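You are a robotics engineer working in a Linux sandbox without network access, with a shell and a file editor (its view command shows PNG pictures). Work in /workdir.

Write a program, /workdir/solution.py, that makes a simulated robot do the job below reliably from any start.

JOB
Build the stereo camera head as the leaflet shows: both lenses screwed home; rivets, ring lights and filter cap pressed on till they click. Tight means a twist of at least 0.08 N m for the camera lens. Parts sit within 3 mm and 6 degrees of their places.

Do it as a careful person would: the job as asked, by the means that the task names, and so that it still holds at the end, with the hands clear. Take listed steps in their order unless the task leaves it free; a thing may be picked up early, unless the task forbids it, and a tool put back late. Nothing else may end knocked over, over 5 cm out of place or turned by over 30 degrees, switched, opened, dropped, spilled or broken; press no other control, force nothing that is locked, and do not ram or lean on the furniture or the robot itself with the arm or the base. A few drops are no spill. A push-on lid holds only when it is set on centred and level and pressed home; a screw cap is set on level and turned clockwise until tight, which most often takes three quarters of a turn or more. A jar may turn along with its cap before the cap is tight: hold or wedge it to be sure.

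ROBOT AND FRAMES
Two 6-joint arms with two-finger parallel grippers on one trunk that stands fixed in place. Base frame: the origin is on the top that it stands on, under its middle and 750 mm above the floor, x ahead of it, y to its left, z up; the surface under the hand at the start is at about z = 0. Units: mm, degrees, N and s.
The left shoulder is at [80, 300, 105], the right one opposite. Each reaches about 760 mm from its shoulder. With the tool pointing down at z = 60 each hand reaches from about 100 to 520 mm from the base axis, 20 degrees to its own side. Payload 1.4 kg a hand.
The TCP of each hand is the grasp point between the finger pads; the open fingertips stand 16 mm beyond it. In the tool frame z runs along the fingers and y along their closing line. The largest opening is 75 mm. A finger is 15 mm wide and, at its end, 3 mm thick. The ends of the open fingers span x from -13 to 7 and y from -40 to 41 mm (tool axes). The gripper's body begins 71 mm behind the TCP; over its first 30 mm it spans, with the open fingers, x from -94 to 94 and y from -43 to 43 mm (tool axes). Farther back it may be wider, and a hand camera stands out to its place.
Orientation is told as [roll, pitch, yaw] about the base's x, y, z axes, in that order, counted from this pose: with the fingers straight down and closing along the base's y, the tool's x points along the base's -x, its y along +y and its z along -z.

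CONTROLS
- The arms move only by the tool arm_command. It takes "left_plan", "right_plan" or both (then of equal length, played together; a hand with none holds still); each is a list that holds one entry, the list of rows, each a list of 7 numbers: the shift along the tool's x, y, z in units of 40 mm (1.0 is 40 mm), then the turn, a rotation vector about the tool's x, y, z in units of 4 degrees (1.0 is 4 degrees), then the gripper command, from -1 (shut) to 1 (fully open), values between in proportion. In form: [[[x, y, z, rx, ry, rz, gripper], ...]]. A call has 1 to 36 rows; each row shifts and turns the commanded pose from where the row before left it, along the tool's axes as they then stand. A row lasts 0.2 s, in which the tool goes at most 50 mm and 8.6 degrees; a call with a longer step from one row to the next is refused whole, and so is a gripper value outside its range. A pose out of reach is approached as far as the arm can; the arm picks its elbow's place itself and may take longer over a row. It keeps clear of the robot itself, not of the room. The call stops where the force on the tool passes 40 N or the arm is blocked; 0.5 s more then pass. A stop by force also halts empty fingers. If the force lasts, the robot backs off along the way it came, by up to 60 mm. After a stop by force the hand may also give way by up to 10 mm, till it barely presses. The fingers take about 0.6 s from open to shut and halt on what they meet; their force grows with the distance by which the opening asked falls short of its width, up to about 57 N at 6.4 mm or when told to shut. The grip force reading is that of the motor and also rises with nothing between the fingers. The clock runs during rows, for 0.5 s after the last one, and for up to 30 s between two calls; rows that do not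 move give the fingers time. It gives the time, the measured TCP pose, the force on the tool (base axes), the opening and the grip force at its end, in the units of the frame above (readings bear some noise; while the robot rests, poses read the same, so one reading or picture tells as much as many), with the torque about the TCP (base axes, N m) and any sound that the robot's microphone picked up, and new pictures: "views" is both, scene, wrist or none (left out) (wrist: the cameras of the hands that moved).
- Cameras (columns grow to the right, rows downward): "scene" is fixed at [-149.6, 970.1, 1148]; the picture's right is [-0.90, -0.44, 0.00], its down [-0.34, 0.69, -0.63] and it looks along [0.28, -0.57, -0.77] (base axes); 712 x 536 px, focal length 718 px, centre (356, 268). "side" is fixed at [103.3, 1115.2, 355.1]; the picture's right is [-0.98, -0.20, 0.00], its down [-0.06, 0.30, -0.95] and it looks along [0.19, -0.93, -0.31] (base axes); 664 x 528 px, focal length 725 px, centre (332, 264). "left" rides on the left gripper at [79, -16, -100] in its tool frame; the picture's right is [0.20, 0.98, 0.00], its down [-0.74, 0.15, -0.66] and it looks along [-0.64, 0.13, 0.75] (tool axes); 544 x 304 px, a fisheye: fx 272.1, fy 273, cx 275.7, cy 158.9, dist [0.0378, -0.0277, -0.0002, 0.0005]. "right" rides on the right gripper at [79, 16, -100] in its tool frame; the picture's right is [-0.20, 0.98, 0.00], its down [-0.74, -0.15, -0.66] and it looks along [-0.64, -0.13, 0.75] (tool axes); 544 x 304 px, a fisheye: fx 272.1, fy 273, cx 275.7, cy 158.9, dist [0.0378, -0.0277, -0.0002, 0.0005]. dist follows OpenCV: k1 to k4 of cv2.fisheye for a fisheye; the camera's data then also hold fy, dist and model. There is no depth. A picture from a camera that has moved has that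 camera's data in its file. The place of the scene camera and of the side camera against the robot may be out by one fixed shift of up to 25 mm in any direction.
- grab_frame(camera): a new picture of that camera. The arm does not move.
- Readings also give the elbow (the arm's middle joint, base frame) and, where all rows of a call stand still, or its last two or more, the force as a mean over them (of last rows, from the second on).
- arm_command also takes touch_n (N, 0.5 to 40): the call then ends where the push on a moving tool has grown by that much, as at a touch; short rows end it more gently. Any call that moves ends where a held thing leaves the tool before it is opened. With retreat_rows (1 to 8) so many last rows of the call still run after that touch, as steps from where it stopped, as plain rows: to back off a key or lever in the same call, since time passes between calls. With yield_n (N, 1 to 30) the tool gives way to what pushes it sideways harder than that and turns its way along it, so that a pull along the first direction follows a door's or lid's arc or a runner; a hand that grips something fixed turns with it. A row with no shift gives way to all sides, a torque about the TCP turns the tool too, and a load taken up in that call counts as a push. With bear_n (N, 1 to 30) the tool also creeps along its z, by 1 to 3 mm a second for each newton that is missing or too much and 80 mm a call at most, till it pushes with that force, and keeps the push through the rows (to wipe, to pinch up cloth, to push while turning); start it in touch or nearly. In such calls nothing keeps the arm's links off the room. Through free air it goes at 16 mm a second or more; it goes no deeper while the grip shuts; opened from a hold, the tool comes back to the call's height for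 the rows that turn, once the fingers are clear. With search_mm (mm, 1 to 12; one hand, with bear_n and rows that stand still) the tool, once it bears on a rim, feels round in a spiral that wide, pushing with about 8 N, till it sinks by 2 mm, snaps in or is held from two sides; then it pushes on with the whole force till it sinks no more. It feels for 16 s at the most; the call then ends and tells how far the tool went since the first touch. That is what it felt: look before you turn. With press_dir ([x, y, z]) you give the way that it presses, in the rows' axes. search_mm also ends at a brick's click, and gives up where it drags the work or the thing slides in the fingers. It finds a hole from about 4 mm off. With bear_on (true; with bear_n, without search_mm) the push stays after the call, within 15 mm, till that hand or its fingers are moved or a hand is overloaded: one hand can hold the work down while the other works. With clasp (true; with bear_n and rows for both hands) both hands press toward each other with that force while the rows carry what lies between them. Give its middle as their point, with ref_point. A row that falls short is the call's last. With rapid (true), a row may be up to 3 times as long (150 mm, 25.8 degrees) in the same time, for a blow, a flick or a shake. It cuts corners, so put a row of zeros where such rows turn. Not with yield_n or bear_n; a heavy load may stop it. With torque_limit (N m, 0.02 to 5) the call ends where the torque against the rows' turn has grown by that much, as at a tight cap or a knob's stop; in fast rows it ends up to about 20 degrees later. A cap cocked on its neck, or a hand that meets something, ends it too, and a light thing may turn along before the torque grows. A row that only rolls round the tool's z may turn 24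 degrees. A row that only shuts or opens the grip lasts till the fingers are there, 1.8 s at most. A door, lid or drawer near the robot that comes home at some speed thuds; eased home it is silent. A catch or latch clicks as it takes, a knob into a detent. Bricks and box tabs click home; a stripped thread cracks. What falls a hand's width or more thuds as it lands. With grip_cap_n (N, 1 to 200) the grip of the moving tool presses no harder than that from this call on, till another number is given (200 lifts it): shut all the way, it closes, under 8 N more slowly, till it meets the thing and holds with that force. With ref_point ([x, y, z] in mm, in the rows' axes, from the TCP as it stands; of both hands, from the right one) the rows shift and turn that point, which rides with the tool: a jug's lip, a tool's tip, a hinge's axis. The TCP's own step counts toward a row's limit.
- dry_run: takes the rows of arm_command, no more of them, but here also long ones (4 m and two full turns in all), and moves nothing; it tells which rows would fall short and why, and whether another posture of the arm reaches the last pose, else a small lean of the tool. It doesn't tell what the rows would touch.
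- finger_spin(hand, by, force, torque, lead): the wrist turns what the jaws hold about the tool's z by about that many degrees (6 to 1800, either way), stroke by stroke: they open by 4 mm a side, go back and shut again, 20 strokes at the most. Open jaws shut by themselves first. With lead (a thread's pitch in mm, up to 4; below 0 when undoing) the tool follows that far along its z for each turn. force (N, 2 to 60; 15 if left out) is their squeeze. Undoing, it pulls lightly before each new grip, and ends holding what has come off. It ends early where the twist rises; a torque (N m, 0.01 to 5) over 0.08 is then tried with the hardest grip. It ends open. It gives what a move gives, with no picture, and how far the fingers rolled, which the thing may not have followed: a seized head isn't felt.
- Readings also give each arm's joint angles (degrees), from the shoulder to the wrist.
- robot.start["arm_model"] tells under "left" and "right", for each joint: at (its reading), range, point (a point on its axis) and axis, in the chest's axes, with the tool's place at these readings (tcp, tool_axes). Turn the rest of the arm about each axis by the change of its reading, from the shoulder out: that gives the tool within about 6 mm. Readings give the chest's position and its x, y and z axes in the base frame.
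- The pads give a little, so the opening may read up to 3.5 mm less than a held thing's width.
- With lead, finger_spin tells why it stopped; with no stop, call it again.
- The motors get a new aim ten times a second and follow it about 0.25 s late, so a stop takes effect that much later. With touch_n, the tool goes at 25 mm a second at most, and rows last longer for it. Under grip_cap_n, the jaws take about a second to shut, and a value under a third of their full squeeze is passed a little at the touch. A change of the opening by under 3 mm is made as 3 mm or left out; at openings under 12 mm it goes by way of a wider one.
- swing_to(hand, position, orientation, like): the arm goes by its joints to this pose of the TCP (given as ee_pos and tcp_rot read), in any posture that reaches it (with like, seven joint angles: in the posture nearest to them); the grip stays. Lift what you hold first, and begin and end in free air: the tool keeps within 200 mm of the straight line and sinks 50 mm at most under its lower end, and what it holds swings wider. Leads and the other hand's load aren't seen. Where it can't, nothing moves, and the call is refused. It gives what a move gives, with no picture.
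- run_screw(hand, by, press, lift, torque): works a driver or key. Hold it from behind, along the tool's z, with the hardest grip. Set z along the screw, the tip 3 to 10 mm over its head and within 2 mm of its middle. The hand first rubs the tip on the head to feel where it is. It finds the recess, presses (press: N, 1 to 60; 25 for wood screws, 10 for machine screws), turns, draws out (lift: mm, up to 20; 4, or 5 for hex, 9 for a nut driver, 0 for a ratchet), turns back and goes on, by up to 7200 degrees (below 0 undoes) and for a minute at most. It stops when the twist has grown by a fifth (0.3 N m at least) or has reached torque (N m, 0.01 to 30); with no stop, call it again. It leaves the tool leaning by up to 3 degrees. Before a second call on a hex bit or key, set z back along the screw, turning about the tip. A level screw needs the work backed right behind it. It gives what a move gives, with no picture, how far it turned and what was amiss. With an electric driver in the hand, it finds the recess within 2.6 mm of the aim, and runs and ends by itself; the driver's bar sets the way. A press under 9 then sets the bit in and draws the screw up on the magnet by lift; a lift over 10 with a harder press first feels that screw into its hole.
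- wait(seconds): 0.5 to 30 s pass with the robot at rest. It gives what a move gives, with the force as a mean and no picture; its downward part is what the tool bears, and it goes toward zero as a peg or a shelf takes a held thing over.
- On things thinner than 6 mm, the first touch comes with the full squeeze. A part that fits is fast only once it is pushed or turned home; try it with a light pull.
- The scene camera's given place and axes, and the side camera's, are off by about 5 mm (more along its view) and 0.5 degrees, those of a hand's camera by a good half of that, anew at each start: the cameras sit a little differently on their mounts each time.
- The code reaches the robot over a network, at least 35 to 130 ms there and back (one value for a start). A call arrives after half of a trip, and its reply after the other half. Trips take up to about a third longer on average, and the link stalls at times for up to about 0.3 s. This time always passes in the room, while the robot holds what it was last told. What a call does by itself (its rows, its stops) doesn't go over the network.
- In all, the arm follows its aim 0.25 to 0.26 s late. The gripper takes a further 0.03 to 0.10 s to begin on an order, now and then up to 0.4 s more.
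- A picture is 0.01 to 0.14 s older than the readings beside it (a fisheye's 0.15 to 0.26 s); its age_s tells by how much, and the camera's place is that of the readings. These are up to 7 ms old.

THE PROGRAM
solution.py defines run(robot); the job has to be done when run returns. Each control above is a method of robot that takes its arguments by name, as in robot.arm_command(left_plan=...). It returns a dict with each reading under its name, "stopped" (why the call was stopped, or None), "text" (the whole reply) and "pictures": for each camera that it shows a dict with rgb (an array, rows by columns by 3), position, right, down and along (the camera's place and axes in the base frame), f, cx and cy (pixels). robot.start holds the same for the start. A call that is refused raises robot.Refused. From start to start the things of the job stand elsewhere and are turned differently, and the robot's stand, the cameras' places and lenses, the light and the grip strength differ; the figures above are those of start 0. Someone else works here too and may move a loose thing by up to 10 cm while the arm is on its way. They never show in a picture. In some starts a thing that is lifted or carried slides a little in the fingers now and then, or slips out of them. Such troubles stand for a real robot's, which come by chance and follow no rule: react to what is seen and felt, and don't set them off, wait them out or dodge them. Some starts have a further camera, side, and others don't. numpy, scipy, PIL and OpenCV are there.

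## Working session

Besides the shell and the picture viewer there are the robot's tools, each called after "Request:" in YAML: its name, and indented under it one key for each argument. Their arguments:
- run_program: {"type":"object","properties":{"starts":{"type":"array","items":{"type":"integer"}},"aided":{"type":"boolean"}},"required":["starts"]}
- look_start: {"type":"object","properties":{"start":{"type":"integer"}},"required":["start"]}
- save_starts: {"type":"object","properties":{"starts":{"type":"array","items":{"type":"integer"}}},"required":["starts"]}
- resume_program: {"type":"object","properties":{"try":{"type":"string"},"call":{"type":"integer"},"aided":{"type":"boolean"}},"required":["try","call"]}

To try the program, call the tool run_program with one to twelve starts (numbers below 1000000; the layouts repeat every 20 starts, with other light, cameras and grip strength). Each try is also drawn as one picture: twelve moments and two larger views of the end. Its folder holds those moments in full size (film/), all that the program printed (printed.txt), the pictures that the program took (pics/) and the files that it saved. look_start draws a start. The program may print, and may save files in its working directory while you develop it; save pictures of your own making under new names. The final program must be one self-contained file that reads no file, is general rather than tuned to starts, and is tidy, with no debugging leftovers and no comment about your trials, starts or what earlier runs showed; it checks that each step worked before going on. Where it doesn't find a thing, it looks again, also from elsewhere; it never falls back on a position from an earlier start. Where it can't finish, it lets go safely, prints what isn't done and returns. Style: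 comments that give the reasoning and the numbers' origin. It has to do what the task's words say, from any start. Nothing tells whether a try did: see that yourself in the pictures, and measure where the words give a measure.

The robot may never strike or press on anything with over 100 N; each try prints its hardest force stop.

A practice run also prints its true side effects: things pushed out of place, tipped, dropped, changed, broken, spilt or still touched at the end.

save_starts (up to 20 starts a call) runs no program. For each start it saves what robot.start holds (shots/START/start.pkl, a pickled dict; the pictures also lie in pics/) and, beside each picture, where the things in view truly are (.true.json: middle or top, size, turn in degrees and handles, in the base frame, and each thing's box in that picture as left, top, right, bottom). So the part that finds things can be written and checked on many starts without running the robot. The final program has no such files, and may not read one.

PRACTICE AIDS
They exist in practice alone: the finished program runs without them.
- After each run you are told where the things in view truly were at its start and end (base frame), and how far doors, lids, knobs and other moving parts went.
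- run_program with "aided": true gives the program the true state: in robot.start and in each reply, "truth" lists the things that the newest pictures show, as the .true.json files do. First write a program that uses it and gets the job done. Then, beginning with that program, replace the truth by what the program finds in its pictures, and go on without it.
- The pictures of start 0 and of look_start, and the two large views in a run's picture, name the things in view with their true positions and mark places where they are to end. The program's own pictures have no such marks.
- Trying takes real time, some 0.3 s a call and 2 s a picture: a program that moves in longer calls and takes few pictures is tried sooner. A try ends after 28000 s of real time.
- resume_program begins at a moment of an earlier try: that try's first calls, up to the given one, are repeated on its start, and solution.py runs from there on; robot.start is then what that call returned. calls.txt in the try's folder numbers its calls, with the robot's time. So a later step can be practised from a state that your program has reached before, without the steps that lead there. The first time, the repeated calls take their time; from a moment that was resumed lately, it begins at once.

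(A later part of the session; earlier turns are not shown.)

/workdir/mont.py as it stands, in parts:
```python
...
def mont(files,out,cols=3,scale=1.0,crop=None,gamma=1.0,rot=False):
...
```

```bash
cd /workdir; cat dev/hooks.py dev/x1.py dev/common.py build.sh mont.py; ls runs; cat shots/4/pics/000_scene.true.json | head -c 2500; ls shots/4/pics
```

```text
import pickle, time, io, sys, traceback, os
np.set_printoptions(precision=2,suppress=True,linewidth=200)
_LOG=open('log.txt','w'); _S=dict(calls=0,clock=0,pic=0)
def log(*a):
    print('%4d %5.0f'%(_S['calls'],_S['clock']),*[('%.2f'%x if isinstance(x,float) else x) for x in a],file=_LOG,flush=True)
class Spy:
    def __init__(s,robot): s._r=robot; s.start=robot.start; s.Refused=robot.Refused
    def __getattr__(s,name):
        f=getattr(s._r,name)
        def call(**kw):
            try: r=f(**kw)
            finally: _S['calls']+=1
            _S['clock']=r.get('clock',_S['clock'])
            extra=[l for l in r['text'].split('\n') if l and not l.startswith(('left_','right_','clock','chest','left joints','right joints','taken','picture'))]
            if name!='grab_frame' and (extra or r.get('stopped')): log('  !!',name,r.get('stopped') or '','|'.join(extra)[:400])
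            return r
        return call
def snap(job,arm,view,things):
    view.camera=arm.camera; s=2
    im=cv2.resize((255*(view.rgb[:270]/255)**0.65).astype(np.uint8),None,fx=s,fy=s,interpolation=cv2.INTER_CUBIC)
    for t in things:
        p,tg,w=view.outline(t.body,t.pose,[(o.body,o.pose) for o in job.things if o is not t and o.kind is not TRAY and norm(o.pose[:3,3]-t.pose[:3,3])<160])
        if len(p):
            u=((view.project(apply(t.pose,p[:,1::2].reshape(-1,3)))+0.5)*s-0.5).round().astype(int); u=u[u[:,1]<im.shape[0]]
            im[u[:,1],u[:,0]]=(0,255,0) if t.holder is arm else (255,0,0)
    os.makedirs('o',exist_ok=True); cv2.imwrite('o/%04d.jpg'%_S['calls'],im[...,::-1],[1,92])
    pickle.dump(dict(side=arm.side,camera=view.camera,mount=arm.mount,width=arm.width,things=[(t.kind.name,t.pose,t.holder is arm,t in things) for t in job.things]),open('o/%04d.pkl'%_S['calls'],'wb'))
def _named():
    return {k:v for k,v in globals().items() if isinstance(v,(type,Kind)) and getattr(v,'__module__',None)==Kind.__module__}
def keep(job,tag):
    names={id(v):k for k,v in _named().items()}; names.update({id(v.body):k+'.body' for k,v in _named().items() if isinstance(v,Kind)})
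    class P(pickle.Pickler):
        def persistent_id(s,o): return 'robot' if isinstance(o,Spy) else names.get(id(o))
    P(open('state_%s.pkl'%tag,'wb')).dump((job,dict(_S))); log('STATE',tag)
def restore(robot,path):
    class U(pickle.Unpickler):
        def persistent_load(s,k): return robot if k=='robot' else eval(k)
    job,S=U(open(path,'rb')).load(); _S.update(S); return job
def seed(job,robot,s):
    import json,glob
    K={'camera housing':HOUSING,'sensor board':BOARD,'lens mount':MOUNT,'dot projector':PROJECTOR,'face plate':PLATE,'push rivet':RIVET,'camera lens':LENS,'filter cap':CAP,'ring light':RING}
    seen=set()
    for f in glob.glob(f'/workdir/shots/{s%20}/pics/*.true.json'):
        for t in json.load(open(f))['things']:
            if t['name'] in K and tuple(t['centre']) not in seen:
                seen.add(tuple(t['centre'])); k=K[t['name']]
                loose=k in (BOARD,PLATE)
                job.add(k,flat(*t['centre'][:2],k.rests[0],t['yaw']),spread(3,0.3 if not loose else 1.5,0.1 if not loose else 2,2))
    job.work=[t for t in job.things if t.kind is HOUSING][0]
def of(job,k): return [t for t in job.things if t.kind is k and not t.holder]
def easy(job,arm,t,pitch=0):
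    return min([g for g in job.grasps(arm,t,pitch) if arm.room(raised(t.pose@g,14))>2],key=lambda g:job.twist_of(arm,t.pose@g)+0.2*norm((t.pose@g)[:2,3]-arm.base))
def run(robot):
    s=int(os.getcwd().split('start')[-1].split('_')[0]); robot=Spy(robot); job=Job(robot); seed(job,robot,s); L,R=job.left,job.right
    try:
        for a in (L,R):
            a.move(tool_down((300,a.base[1],125),0)); a.swing(a.q); sh,M=a.find_mount(); log('mount',sh,gap(a.mount,M)); a.mount=M
        H=job.work; c=H.pose[:3,3]
        for dy in (0,-60,60):
            T=tool_down((*c[:2],115),L.bearing(H.pose)+dy)@frame((-20,0,0)); L.travel(T,CLEAR); job.observe(L,H); log('errors',L.errors)
        best=None
        for g in job.grasps(L,H):
            for yaw in (0,180):
                goal=flat(205,45,0,yaw); 
                if min(L.room(H.pose@g),L.room(goal@g))>2:
                    cost=abs(wrap(yaw-yaw_of(H.pose)))+0.3*max(job.twist_of(L,H.pose@g),job.twist_of(L,goal@g))
                    if best is None or cost<best[0]: best=cost,g,goal
        _,g,goal=best
        job.pick(L,H,g); L.move(raised(L.pose,14),40); job.belief.loosen(H,spread(1,1,3,1)); job.observe(L,H); log('in hand',gap(inv(g),H.local),L.reply['left_mean force'])
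        L.move(raised(goal,14)@inv(H.local),60); job.observe(L,H); L.play(L.line(raised(goal,-1)@inv(H.local),20),free=False)
        job.release(L,None,goal); job.belief.loosen(H,spread(3,0,0,2)); job.observe(L,H); log('housing',gap(goal,H.pose)); keep(job,'housing')
        for kind,z,entry in ((BOARD,STANDOFF_Z,PIN_Z-STANDOFF_Z),(MOUNT,STANDOFF_Z+BOARD_T,PIN_Z-STANDOFF_Z-BOARD_T)):
            for x,t in zip((50,-50),of(job,kind)):
                job.install(L,t,flat(x,0,z),entry,0.45,easy(job,L,t))
            keep(job,kind.name.split()[1])
        t=of(job,PROJECTOR)[0]; job.install(L,t,flat(0,0,FLOOR_Z),SOCKET_Z-FLOOR_Z,0.35,easy(job,L,t)); keep(job,'projector'); log('errors',L.errors,L.stick,L.sag)
        L.travel(tool_down((250,200,120),-30),CLEAR)
    except Exception:
        log(traceback.format_exc())
import glob,json,os,pickle,sys,time
import numpy as np
from PIL import Image
np.set_printoptions(precision=2,suppress=True,linewidth=220)
sys.path.insert(0,'/workdir')
from mont import mont
for _f in sorted(glob.glob('/workdir/src/*.py')): exec(compile(open(_f).read(),_f,'exec'))
def loadpic(png):
    p=json.load(open(png[:-4]+'.json')); p['rgb']=np.asarray(Image.open(png).convert('RGB')); return p
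def overlay(view,items,s=3,crop=None,gamma=0.65,pad=25):
    im=(255*(view.rgb/255)**gamma).astype(np.uint8)
    im=cv2.resize(im,None,fx=s,fy=s,interpolation=cv2.INTER_CUBIC); allu=[]
    for it in items:
        body,T=it[:2]; col=it[2] if len(it)>2 else (255,0,0)
        p,t,w=view.outline(body,T,[i[:2] for i in items if i[0] is not body or i[1] is not T])
        if not len(p): continue
        uv,n=view.traces(T,p,t); allu.append(uv.reshape(-1,2))
        for u in uv[:,1::2].reshape(-1,2):
            x,y=((u+0.5)*s-0.5).round().astype(int); im[y,x]=col
            if s>=3: im[y,min(x+1,im.shape[1]-1)]=col; im[min(y+1,im.shape[0]-1),x]=col
    if crop=='auto' and allu:
        u=np.concatenate(allu); crop=(*np.maximum(u.min(0)-pad,0),*(u.max(0)+pad))
    if crop is not None and crop!='auto':
        c=[int(v*s) for v in crop]; im=im[c[1]:c[3],c[0]:c[2]]
    return np.ascontiguousarray(im)
def mount0(h):
    s=1 if h=='left' else -1
    R=np.c_[[0.203*s,0.979,0],[-0.739,0.153*s,-0.657],[-0.643,0.133*s,0.754]]
    return frame([78.7,-16.2*s,-100],Rotation.from_matrix(R).as_matrix())
def rpose(r,h):
    return frame(r[h+'_ee_pos'],Rotation.from_euler('xyz',r[h+'_tcp_rot'],degrees=True).as_matrix()@FINGERS_DOWN)
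def logviews(run,h):
    log=pickle.load(open(f'/workdir/runs/{run}/log.pkl','rb')); E=[e['r'] for e in log if h in e['r'].get('pictures',{})]
    r=[r for r in E if r[h+'_grip_width']>70]
    Ms=[]
    for x in r[:5]:
        v=View(x['pictures'][h],mount0(h)); f=search(v,Fingers(x[h+'_grip_width']),np.eye(4),np.diag(np.square([2.5,2.5,2.5,.3,.3,.3]))); Ms.append((f.share,f.pose))
    M=inv(max(Ms,key=lambda a:a[0])[1])@mount0(h)
    out=[]
    for x in E:
        v=View(x['pictures'][h],rpose(x,h)@M); v.covers=[(Fingers(x[h+'_grip_width'],0.8).prisms,inv(M))]; v.blind[256:]=True; v.r=x; v.M=M; out.append(v)
    return out,[(round(a,2),gap(np.eye(4),b)) for a,b in Ms]
def camdoubt(view,T,mm=5,deg=2.5):
    # object twist caused by tool error about the TCP
    tcp=(view.camera@inv(view.M))[:3,3]; d=T[:3,3]-tcp
    A=np.eye(6); A[:3,3:]=-np.array([[0,-d[2],d[1]],[d[2],0,-d[0]],[-d[1],d[0],0]])*np.pi/180
    return A@spread(mm,mm,deg,deg)@A.T
def truth(run,name):
    s=int(run.split('start')[1])%20; T={}
    for f in glob.glob(f'/workdir/shots/{s}/pics/*.true.json'):
        for t in json.load(open(f))['things']:
            if t['name']==name: T[tuple(t['centre'])]=flat(*t['centre'][:2],t['foot_top_z'][0],t['yaw'])
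    return list(T.values())
def bundle(make,D,free,items,rounds=(3,2,2,1.5),sig=3.0):
    """items: [view,T,doubt,prior,others]"""
    D=dict(D); D0=dict(D)
    for reach in rounds:
        B=make(D); Bp=[make({**D,k:D[k]+1e-3}) for k in free]
        H=np.eye(len(free))/sig**2; g=np.array([D0[k]-D[k] for k in free])/sig**2; shares=[]
        for it in items:
            v,T,doubt,prior,others=it
            f=refine(v,B,T,doubt,others,prior=prior,reaches=(reach,reach)); it[1]=T=f.pose; shares.append(f.share)
            p,t,w=v.outline(B,T,others)
            if len(p)<8: continue
            uv,n=v.traces(T,p,t); o,s=nearest_steps(v,uv,n,reach)
            Jp=np.einsum('nk,nkj->nj',n.mean(1),pixel_slopes(v,T,p.mean(1))); Jd=[]
            eye=(inv(T)@v.camera)[:3,3]
            for b in Bp:
                p2=b.seen_from(eye)[0]; d=np.linalg.norm(p[:,None,1]-p2[None,:,1],axis=-1); k=d.argmin(1)
                Jd.append(np.where(d.min(1)<0.01,((v.project(apply(T,p2[k]))-uv)*n).sum(-1).mean(1)/1e-3,0))
            Jd=np.array(Jd).T; W=w*s**2/(s**2+16)/0.25/(1+(o/(0.7*reach))**2)**2
            S=np.linalg.inv(doubt); Hpp=Jp.T@(Jp*W[:,None])+S; Hdp=Jd.T@(Jp*W[:,None]); gp=Jp.T@(W*o)+S@gap(T,prior)
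            H+=Jd.T@(Jd*W[:,None])-Hdp@np.linalg.solve(Hpp,Hdp.T); g+=Jd.T@(W*o)-Hdp@np.linalg.solve(Hpp,gp)
        d=np.linalg.solve(H,g); sd=np.sqrt(np.diag(np.linalg.inv(H)))
        for k,x in zip(free,d): D[k]+=x
    print(' '.join(f'{k}={D[k]:.2f}({s:.2f})' for k,s in zip(free,sd)),'share %.2f'%np.mean(shares))
    return D
def plots(panels,cols,out='/workdir/tmp/a.png',w=260,h=200):
    """panels: list of (title,[(x,y,colour)])"""
    ims=[]
    for title,sets in panels:
        im=np.full((h,w,3),255,np.uint8); X=np.concatenate([np.ravel(s[0]) for s in sets]); Y=np.concatenate([np.ravel(s[1]) for s in sets])
        for x,y,c in sets:
            for a,b in zip(np.ravel(x),np.ravel(y)): cv2.circle(im,(int(8+(a-X.min())/(np.ptp(X)+1e-9)*(w-16)),int(h-8-(b-Y.min())/(np.ptp(Y)+1e-9)*(h-30))),2,c,-1)
        cv2.putText(im,'%s x%.1f..%.1f y%.2f..%.2f'%(title,X.min(),X.max(),Y.min(),Y.max()),(3,12),0,0.36,(0,0,0)); im[-1]=im[:,-1]=0; ims.append(im)
    mont(ims,out,cols)
#!/bin/bash
# usage: build.sh dev extra.py | build.sh final
cd /workdir
if [ "$1" = final ]; then cat src/*.py | grep -v '# DEV$' > solution.py
else cat src/*.py dev/hooks.py $2 > solution.py; fi
python -m py_compile solution.py
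import sys,glob,os
from PIL import Image,ImageDraw
import numpy as np
def mont(files,out,cols=3,scale=1.0,crop=None,gamma=1.0,rot=False):
    ims=[]
    for f in files:
        im=Image.open(f).convert('RGB') if isinstance(f,str) else Image.fromarray(f)
        if crop: im=im.crop(crop)
        if gamma!=1: im=Image.fromarray((255*(np.asarray(im)/255.)**gamma).astype(np.uint8))
        if rot: im=im.rotate(180)
        im=im.resize((int(im.width*scale),int(im.height*scale)),Image.BICUBIC)
        if isinstance(f,str): ImageDraw.Draw(im).text((3,3),os.path.basename(f)[:-4],fill=(255,255,0))
        ims.append(im)
    w=max(i.width for i in ims);h=max(i.height for i in ims)
    W=Image.new('RGB',(w*cols,h*((len(ims)+cols-1)//cols)))
    for k,im in enumerate(ims): W.paste(im,((k%cols)*w,(k//cols)*h))
    W.save(out)
002_start4
003_start4
004_start4
005_start0
005_start12
005_start14
005_start7
006_start0
006_start4
006_start7
007_start1
007_start4
008_start4
009_start4
010_start10
010_start13
010_start4
{"time_s": 0.0, "things": [{"name": "camera housing", "centre": [261.0, 246.0, 21.0], "size": [200.0, 86.0, 42.0], "yaw": 173.0, "tilt": 0, "foot_top_z": [0.0, 42.0], "box": [266, 208, 376, 303]}, {"name": "dot projector", "centre": [235.0, 589.0, 25.0], "size": [20.0, 20.0, 42.0], "yaw": -87.0, "tilt": 0, "foot_top_z": [4.0, 46.0]}, {"name": "face plate", "centre": [390.0, 528.0, 28.0], "size": [200.0, 86.0, 20.0], "yaw": -87.0, "tilt": 0, "foot_top_z": [18.0, 38.0], "box": [224, 116, 317, 181]}, {"name": "sensor board", "centre": [298.0, 569.0, 18.0], "size": [44.0, 36.0, 3.0], "yaw": -87.0, "tilt": 0, "foot_top_z": [16.0, 19.0], "box": [213, 152, 239, 172]}, {"name": "lens mount", "centre": [238.0, 525.0, 17.0], "size": [42.0, 30.0, 26.0], "yaw": -87.0, "tilt": 0, "foot_top_z":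 [4.0, 30.0], "box": [206, 179, 231, 201]}, {"name": "sensor board", "centre": [302.0, 479.0, 18.0], "size": [44.0, 36.0, 3.0], "yaw": -87.0, "tilt": 0, "foot_top_z": [16.0, 19.0], "box": [242, 172, 269, 192]}, {"name": "lens mount", "centre": [241.0, 460.0, 17.0], "size": [42.0, 30.0, 26.0], "yaw": -87.0, "tilt": 0, "foot_top_z": [4.0, 30.0], "box": [228, 195, 253, 217]}, {"name": "push rivet", "centre": [261.0, -116.0, 21.0], "size": [15.0, 15.0, 29.0], "yaw": -90.0, "tilt": 0, "foot_top_z": [6.0, 35.0], "box": [473, 366, 483, 377]}, {"name": "push rivet", "centre": [261.0, -166.0, 21.0], "size": [15.0, 15.0, 29.0], "yaw": -90.0, "tilt": 0, "foot_top_z": [6.0, 35.0], "box": [498, 385, 509, 396]}, {"name": "push rivet", "centre": [262.0, -216.0, 21.0], "size": [15.0, 15.0, 29.0], "yaw": -90.0, "tilt": 0, "foot_top_z": [6.0, 35.0], "box": [524, 404, 535, 416]}, {"name": "push rivet", "centre": [262.0, -266.0, 21.0], "size": [15.0, 15.0, 29.0], "yaw": -90.0, "tilt": 0, "foot_top_z": [6.0, 35.0], "box": [550, 424, 562, 436]}, {"name": "camera lens", "centre": [343.0, -131.0, 22.0], "size": [27.0, 27.0, 32.0], "yaw": -90.0, "tilt": 0, "foot_top_z": [6.0, 38.0], "box": [503, 335, 521, 354]}, {"name": "camera lens", "centre": [343.0, -197.0, 22.0], "size": [27.0, 27.0, 32.0], "yaw": -90.0, "tilt": 0, "foot_top_z": [6.0, 38.0], "box": [536, 358, 555, 378]}, {"name": "ring light", "centre": [409.0, -142.0, 10.0], "size": [48.0, 46.0, 12.0], "yaw": -90.0, "tilt": 0, "foot_top_z": [4.0, 16.0], "box": [522, 313, 550, 340]}, {"name": "ring light", "centre": [410.0, -238.0, 10.0], "size": [48.0, 46.0, 12.0], "yaw": -90.0, "tilt": 0, "foot_top_z": [4.0, 16.0], "box": [568, 346, 599, 374]}, {"n000_left.json
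000_left.png
000_left.true.json
000_right.json
000_right.png
000_right.true.json
000_scene.json
000_scene.png
000_scene.true.json
000_side.json
000_side.png
000_side.true.json
```

```bash
cd /workdir; head -c 9000 runs/010_start10/log.txt; ls runs/010_start10 runs/010_start10/film
```

```text
   3     3 mount 0.80 [-7.46  0.29  4.45  0.12  0.3  -0.13]
   6     6 mount 0.68 [ 3.17 -1.95  3.93 -0.21  0.32  0.08]
   8     9    housing blur 33.6 share 0.26 n 408 [36.4  55.56 -9.64  7.85 -6.04  2.06]
   8     9 errors [0. 0. 0. 0. 0. 0. 0. 0. 0. 0. 0. 0. 0.]
  10    13    housing blur 35.7 share 0.21 n 569 [-20.49 -15.59  -0.26  -4.39   5.13   1.1 ]
  10    13 errors [0. 0. 0. 0. 0. 0. 0. 0. 0. 0. 0. 0. 0.]
  12    19    housing blur 35.9 share 0.22 n 649 [37.84 51.4  -3.    6.38 -5.05  2.76]
  12    19 errors [0. 0. 0. 0. 0. 0. 0. 0. 0. 0. 0. 0. 0.]
  14    22    housing blur 35.4 share 0.34 n 293 [38.31 58.58 -2.34  5.61 -6.98  5.49]
  16    24    housing blur 38.2 share 0.14 n 362 [-16.16  -6.27 -11.89   0.68   2.75   1.87]
  20    32    housing blur 38.8 share 0.15 n 361 [-17.87  -5.16  -7.69   1.46   4.11   1.67]
  20    32 at grasp [ 0.06 -0.15 14.5  -0.2  -1.2  -0.1 ]
  21    33 gripped 0.00 45.80
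  23    35    housing blur 38.7 share 0.05 n 235 [-74.17  63.63 -26.23  10.34  15.03   0.31]
  23    35 in hand [ 0.76 11.53 16.26 -3.2   1.1  -0.13] [-0.83, 0.27, -0.8]
  25    38    housing blur 38.7 share 0.19 n 344 [ 1.54 19.63  7.24  0.52  9.18 -4.32]
  29    42    housing blur 38.4 share 0.13 n 420 [ 30.82  -6.5  -18.28   1.51  -1.96   1.2 ]
  29    42 housing [0. 0. 0. 0. 0. 0.]
  29    42 STATE housing
  31    47    sensor board blur 38.6 share 0.77 n 94 [-1.17 12.54 -1.56  2.65 -0.77  1.95]
  31    47    dot projector blur 12.9 share 0.67 n 42 [ 0.12  1.13 -6.05  0.25 -0.81 -1.59]
  31    47    face plate blur 7.7 share 0.82 n 203 [-0.86  1.56  4.43  0.72 -1.07  1.12]
  31    47    lens mount blur 9.4 share 0.72 n 23 [-0.32 -1.41  0.73  0.22  0.1  -1.36]
  31    47    sensor board blur 7.4 share 0.73 n 103 [ 1.26 -1.18 -0.95 -0.24 -0.19  0.19]
  33    48    sensor board blur 2.0 share 0.77 n 94 [ 0.31  1.06  1.34  0.07 -0.68 -0.11]
  33    48    dot projector blur 1.6 share 0.56 n 52 [ 0.57  0.79 -2.47 -0.45 -0.24  0.11]
  33    48    face plate blur 1.0 share 0.82 n 146 [-0.2  -0.27  1.    0.08 -0.23  0.03]
  33    48    lens mount blur 1.1 share 0.66 n 18 [-0.02  0.16  0.15  0.15 -0.02  0.21]
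  33    48    sensor board blur 0.7 share 0.76 n 103 [-0.58  0.2   1.    0.52 -0.03  0.28]
  37    56    sensor board blur 1.7 share 0.77 n 94 [-0.9  -0.98 -0.31 -0.01  0.01  0.08]
  37    56    dot projector blur 1.3 share 0.61 n 45 [ 0.23  0.22 -0.78 -0.32 -0.04  0.14]
  37    56    face plate blur 0.8 share 0.83 n 141 [-0.12  0.04  0.04 -0.23  0.05  0.04]
  37    56    lens mount blur 0.9 share 0.68 n 17 [-0.09 -0.14  0.24  0.16  0.01  0.1 ]
  37    56    sensor board blur 0.6 share 0.78 n 103 [-0.36  0.01  0.65  0.1  -0.04  0.19]
  37    56 at grasp [-0.71  0.53 -0.41 -0.24 -0.24 -0.15]
  38    58 gripped 42.90 59.30
  40    60    sensor board blur 2.4 share 0.77 n 80 [-0.05  0.67  0.1   0.15 -0.64  0.16]
  40    60 in hand [ 0.56 -0.01 -0.51 -0.15 -0.69  0.02]
  42    66    housing blur 9.7 share 0.10 n 508 [ 1.54  8.28 -1.83 -0.54  0.06  0.92]
  42    66    sensor board blur 0.6 share 0.70 n 80 [ 0.03 -0.16 -0.22  0.45 -0.23  0.04]
  45    71    housing blur 10.2 share 0.13 n 514 [ 1.78 15.98 -4.17 -1.19 -0.21  0.9 ]
  45    71    sensor board blur 0.5 share 0.69 n 80 [ 0.01 -0.09 -0.12  0.18 -0.11  0.03]
  45    71 hover [0.12 0.26] [ 0.31 -0.02  1.99  0.16  0.16  0.  ]
  47    73    housing blur 10.4 share 0.08 n 584 [-0.16 -0.21  1.24  0.5   1.61  1.99]
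  47    73    sensor board blur 1.1 share 0.70 n 77 [ 0.02 -0.03 -0.03  0.24 -0.18  0.04]
  47    73 dipped [-0.05  0.86 -0.35  0.35 -0.04 -0.06] [ 0.16  0.57 -1.03  1.07  0.52  0.02] [-0.13, 0.63, 0.18]
  49    76    housing blur 11.4 share 0.10 n 530 [-5.53  7.28  3.77 -1.68  0.05  0.54]
  49    76    sensor board blur 1.2 share 0.73 n 70 [-0.02 -0.05 -0.04  0.24  0.06 -0.1 ]
  49    76 lowered [-0.13  0.79 -2.62  0.39  0.35  0.27] [0.03, -0.26, 0.34] None
  52    79    housing blur 10.0 share 0.13 n 504 [ 2.47 15.34 -3.56  0.78 -1.69  1.84]
  52    79    sensor board blur 10.1 share 0.43 n 68 [ 0.68  7.55 -5.54  0.5   0.84  0.11]
  52    79 PLACED sensor board [0. 0. 0. 0. 0. 0.]
  54    85    sensor board blur 2.9 share 0.78 n 94 [-1.02 -2.55  1.25 -0.33  0.27  0.26]
  54    85    face plate blur 1.0 share 0.83 n 208 [ 0.13 -0.56  0.63 -0.28 -0.36 -0.25]
  54    85    lens mount blur 0.9 share 0.71 n 48 [ 0.16 -0.02  0.08  0.59 -0.05  0.71]
  56    87    sensor board blur 1.8 share 0.84 n 94 [-0.21 -2.32  0.55 -0.12 -0.05  0.03]
  56    87    face plate blur 0.7 share 0.82 n 153 [ 0.42 -0.73 -0.15 -0.25 -0.14 -0.31]
  56    87    lens mount blur 0.8 share 0.79 n 72 [ 0.03 -0.19  0.71  0.39 -0.02  0.9 ]
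  56    87    lens mount blur 11.1 share 0.76 n 15 [-1.47 -0.53 -0.    0.05 -0.16  0.15]
  59    92    sensor board blur 1.7 share 0.82 n 94 [-1.    0.83  0.26 -0.2  -0.07  0.34]
  59    92    face plate blur 0.7 share 0.80 n 119 [-0.22  0.19 -0.15 -0.27  0.03  0.09]
  59    92    lens mount blur 0.9 share 0.79 n 76 [ 0.12 -0.19  0.27  0.26 -0.01  0.69]
  59    92    lens mount blur 1.1 share 0.80 n 20 [ 0.01 -0.14  0.24  0.01 -0.17  0.01]
  59    92 at grasp [ 1.39  0.04 -0.85 -0.07  0.01 -0.55]
  60    94 gripped 42.90 58.80
  62    95    sensor board blur 2.4 share 0.78 n 79 [ 0.14 -1.05  0.15 -0.52 -1.06  0.74]
  62    95 in hand [-0.26  0.06 -1.03  0.42 -0.94 -0.81]
  64   101    housing blur 9.1 share 0.11 n 565 [-0.88 11.64 -0.45  0.2  -0.92  4.78]
  64   101    sensor board blur 0.6 share 0.65 n 79 [-0.02 -0.06 -0.12  0.57  0.27 -0.15]
  64   101    sensor board blur 7.5 share 0.97 n 6 [-15.97   8.55  -1.55  -0.11   0.07   1.48]
  68   109    housing blur 5.3 share 0.10 n 511 [-1.5  -1.48 -2.95  0.45  1.82 -1.41]
  68   109    sensor board blur 0.5 share 0.70 n 79 [-0.01 -0.04 -0.07  0.23  0.08 -0.05]
  68   109    sensor board blur 2.1 share 0.50 n 57 [-1.46  0.46 -6.18 -0.39  1.96 -2.37]
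  68   109 hover [ 0.71 -1.91] [ 1.01 -2.83  5.15  0.14 -1.33  1.32]
  70   112    housing blur 4.2 share 0.11 n 543 [ 0.41 -0.01  1.11  0.07  0.68  0.6 ]
  70   112    sensor board blur 0.4 share 0.68 n 79 [-0.01 -0.02 -0.03  0.14  0.06 -0.04]
  70   112    sensor board blur 1.4 share 0.50 n 77 [ 3.87 -0.3  -5.38  3.12  1.67 -0.25]
  70   112 hover [-3.15  0.3 ] [-2.88 -0.59  3.46 -1.27 -0.94  0.15]
  74   120    housing blur 4.0 share 0.13 n 531 [-0.04  1.23 -1.65  0.63  1.85  0.73]
  74   120    sensor board blur 0.4 share 0.69 n 79 [-0.01 -0.01 -0.01  0.09  0.03 -0.03]
  74   120    sensor board blur 1.3 share 0.51 n 75 [ 2.27 -0.48 -2.94  1.38  0.44 -0.14]
  74   120 hover [-0.61  1.33] [-0.44  0.76  2.1  -0.34 -0.05  0.22]
  76   123    housing blur 4.1 share 0.12 n 521 [ 3.4   3.35 -1.99  0.44 -1.29 -0.77]
  76   123    sensor board blur 0.4 share 0.69 n 79 [-0.   -0.02 -0.03  0.05  0.01 -0.02]
  76   123    sensor board blur 1.2 share 0.53 n 77 [ 1.34 -0.75 -2.44  0.79  0.08 -0.12]
  76   123 hover [-0.65 -0.02] [-0.46 -0.62  2.16  0.06 -0.11  0.24]
  79   129    housing blur 4.0 share 0.11 n 534 [ 1.31  1.48  1.09 -0.64 -0.55 -1.29]
  79   129    sensor board blur 0.4 share 0.69 n 79 [-0.02 -0.02 -0.02  0.05  0.04 -0.04]
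  79   129    sensor board blur 1.2 share 0.54 n 79 [ 1.2   0.12 -2.3   0.5   0.12 -0.03]
  79   129 hover [-0.83  0.02] [-0.64 -0.57  2.13  0.04  0.14  0.21]
  83   137    housing blur 4.0 share 0.12 n 513 [ 1.2   2.04 -1.55 -0.13  1.28 -1.03]
  83   137    sensor board blur 0.4 share 0.69 n 79 [-0.01 -0.01 -0.02  0.03  0.02 -0.02]
  83   137    sensor board blur 1.2 share 0.55 n 81 [ 1.   -0.64 -1.9   0.34  0.03 -0.11]
  83   137 hover [-0.14  0.83] [ 0.16 -0.07  3.23  0.1  -0.15 -0.01]
  85   139    housing blur 4.4 share 0.13 n 537 [-2.16  4.19 -0.99 -0.14  1.08 -0.71]
  85   139    sensor board blur 1.1 share 0.69 n 75 [-0.    0.01  0.02  0.09  0.01 -0.01]
  85   139    sensor board blur 1.7 share 0.55 n 81 [ 0.8   0.04 -2.38  0.32  0.   -0.09]
  85   139 dipped [-0.06  1.66  0.31 -0.24 -0.23  0.14] [-1.25  2.23 -4.68  1.73  0.54  0.24] [-0.2, 0.59, 0.5]
  87   141    housing blur 5.1 share 0.12 n 544 [ 1.07 -0.7  -1.67 -0.35  0.23  4.08]
  87   141    sensor board blur 1.2 share 0.72 n 58 [ 0.03 -0.11  0.03  0.47 -0.08  0.2 ]
  87   141    sensor board blur 2.2 share 0.54 n 81 [ 0.14 -0.17 -2.07  0.21 -0.1  -0.33]
  87   141 lowered [-0.59 -0.81 -2.38  0.54  0.21  0.68] [0.23, -1.22, -0.16] None
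  90   144    housing blur 4.1 share 0.12 n 550 [ 1.03 -1.11 -2.67 -1.22  0.32  0.95]
  90   144    sensor board blur 1.5 share 0.61 n 77 [ 2.25 -0.02 -1.31  0.25 -0.   -0.04]
  90   144    sensor board blur 4.5 share 0.55 n 78 [-0.69  5.63 -4.39  2.79 -0.98  1.2 ]
  90   144 PLACED sensor board [-0.47  0.71 -0.8   1.09  0.25  3.72]
  90   144 STATE board
  92   150    lens mount blur 2.6 share 0.78 n 111 [ 0.17  3.55  5.49  0.58 -0.38  0.26]
  92   150    dot projector blur 0.9 share 0.64 n 79 [ 0.43  0.32  1.73  0.29  0.3  -0.18]
  92   150    lens mount blur 0.9 share 0.83 n 117 [-0.43 -0.06  0.26  0.2  -0.42 -0.22]
  94   152    lens mount bluruns/010_start10:
calls.txt
film
film.png
log.txt
o
pics
printed.txt
solution.py
state_board.pkl
state_housing.pkl
state_mount.pkl
state_projector.pkl

runs/010_start10/film:
00_0s.png
01_19s.png
02_38s.png
03_60s.png
04_77s.png
05_101s.png
06_131s.png
07_159s.png
08_189s.png
09_224s.png
10_270s.png
11_308s.png
```

View /workdir/start0/pics/000_scene.png

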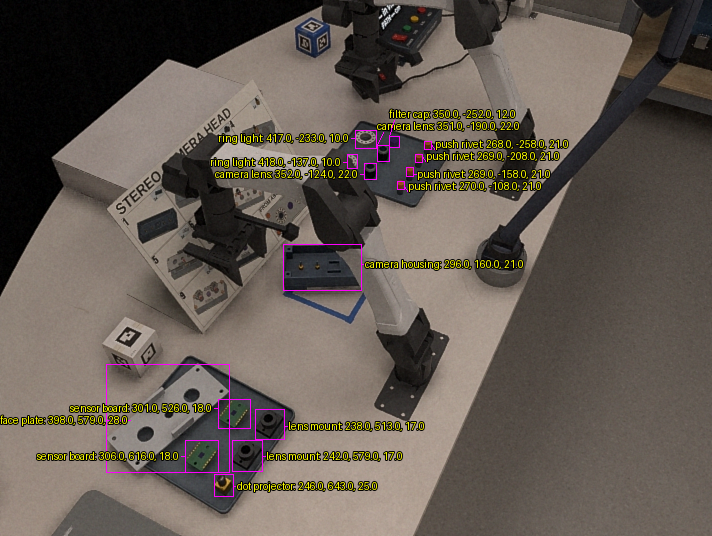

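```bash
cd /workdir; python - <<'E'
from mont import mont
import json
mont(['runs/010_start10/film/00_0s.png','runs/010_start10/film/01_19s.png','shots/10/pics/000_scene.png','runs/010_start10/o/0008.jpg'],'tmp/a.png',2,0.75)
for t in json.load(open('shots/10/pics/000_scene.true.json'))['things']:
    if t['name']=='camera housing': print(t)
E
cat runs/010_start10/printed.txt | head; head -20 runs/010_start10/calls.txt; ls runs/010_start10/pics | head
```

```text
{'name': 'camera housing', 'centre': [267.0, 105.0, 21.0], 'size': [200.0, 86.0, 42.0], 'yaw': -31.0, 'tilt': 0, 'foot_top_z': [0.0, 42.0], 'box': [303, 225, 374, 329]}
1 2.1 s arm_command
2 2.9 s swing_to
3 2.9 s grab_frame
4 5.0 s arm_command
5 5.8 s swing_to
6 5.8 s grab_frame
7 8.9 s arm_command
8 8.9 s grab_frame
9 12.8 s arm_command
10 12.9 s grab_frame
11 19.0 s arm_command
12 19.0 s grab_frame
13 22.4 s arm_command
14 22.4 s grab_frame
15 23.9 s arm_command
16 23.9 s grab_frame
17 26.6 s arm_command
18 29.2 s arm_command
19 31.8 s arm_command
20 31.8 s grab_frame
000_left.json
000_left.png
000_right.json
000_right.png
000_scene.json
000_scene.png
000_side.json
000_side.png
003_left.json
003_left.png
```

View /workdir/tmp/a.png

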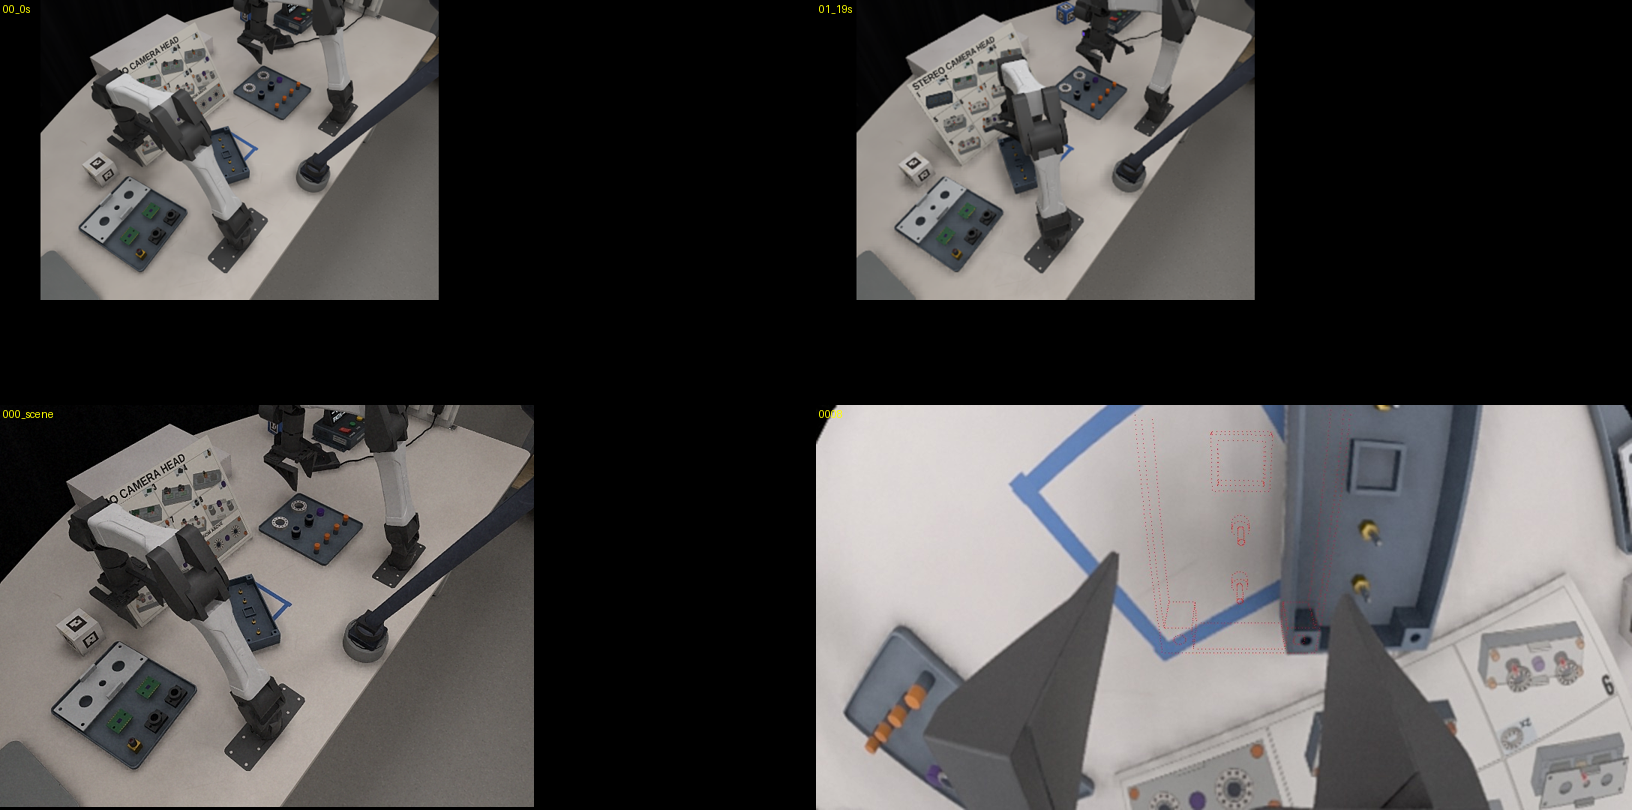

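```bash
cd /workdir; python - <<'E'
from mont import mont
mont([f'shots/{s}/pics/000_scene.png' for s in range(20)],'tmp/a.png',5,0.56,gamma=0.8)
E
```

```text
(no output)
```

View /workdir/tmp/a.png

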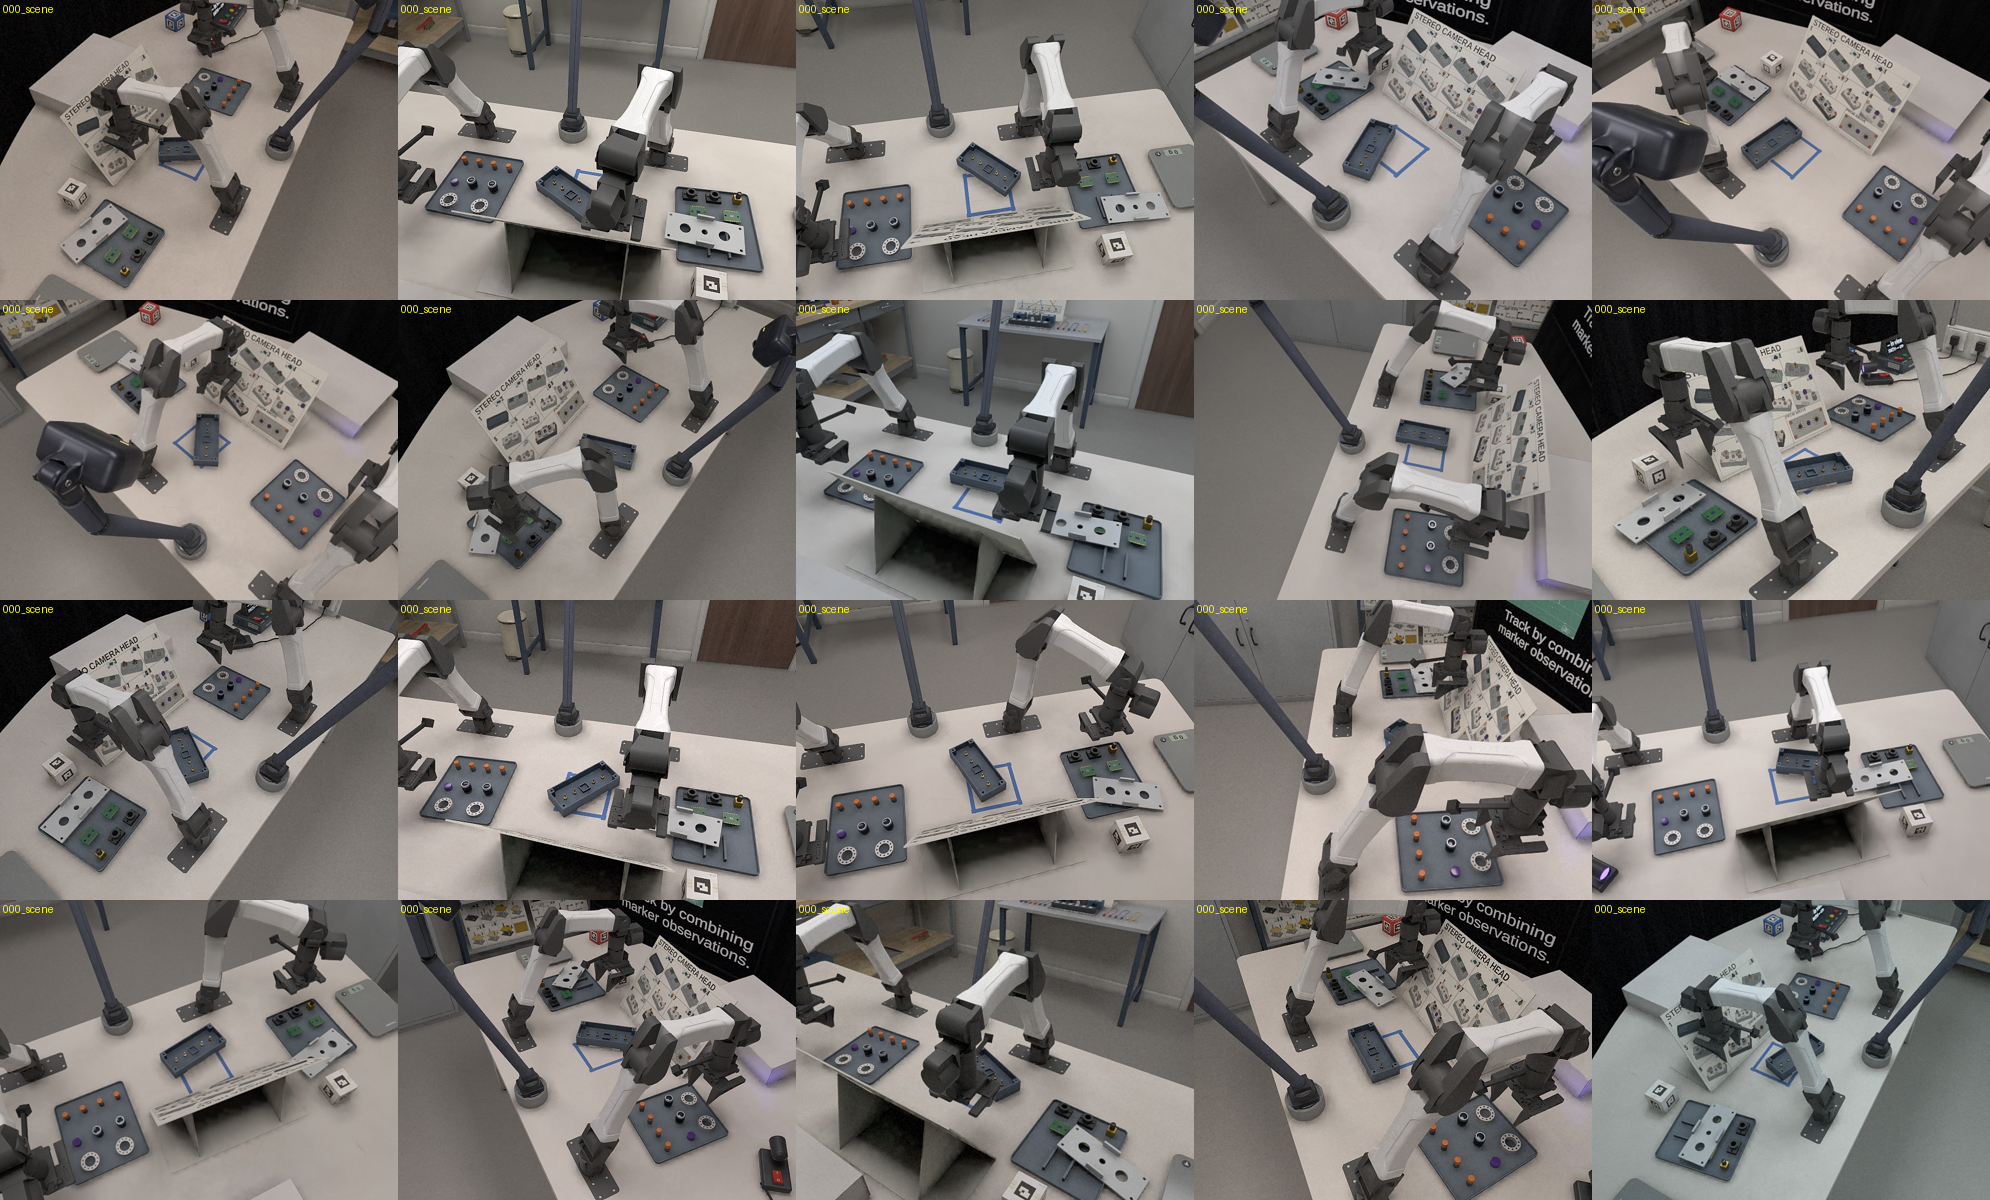

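```bash
cd /workdir; ls runs/005_start0/pics | grep png | tr '\n' ' '; python - <<'E'
from mont import mont
import glob
fs=[]
for s in (0,7,12,14):
    L=sorted(glob.glob(f'runs/005_start{s}/pics/*_left.png')); R=sorted(glob.glob(f'runs/005_start{s}/pics/*_right.png'))
    fs+= [L[1],L[len(L)//2],R[2]]
mont(fs,'tmp/a.png',3,1.0)
E
```

```text
000_left.png 000_right.png 000_scene.png 000_side.png 001_left.png 002_left.png 003_left.png 005_left.png 006_left.png 007_left.png 010_left.png 012_left.png 015_left.png 017_right.png 018_right.png 020_right.png 021_right.png 024_right.png 026_right.png 028_right.png 032_left.png 033_left.png 036_left.png 039_left.png 040_scene.png 
```

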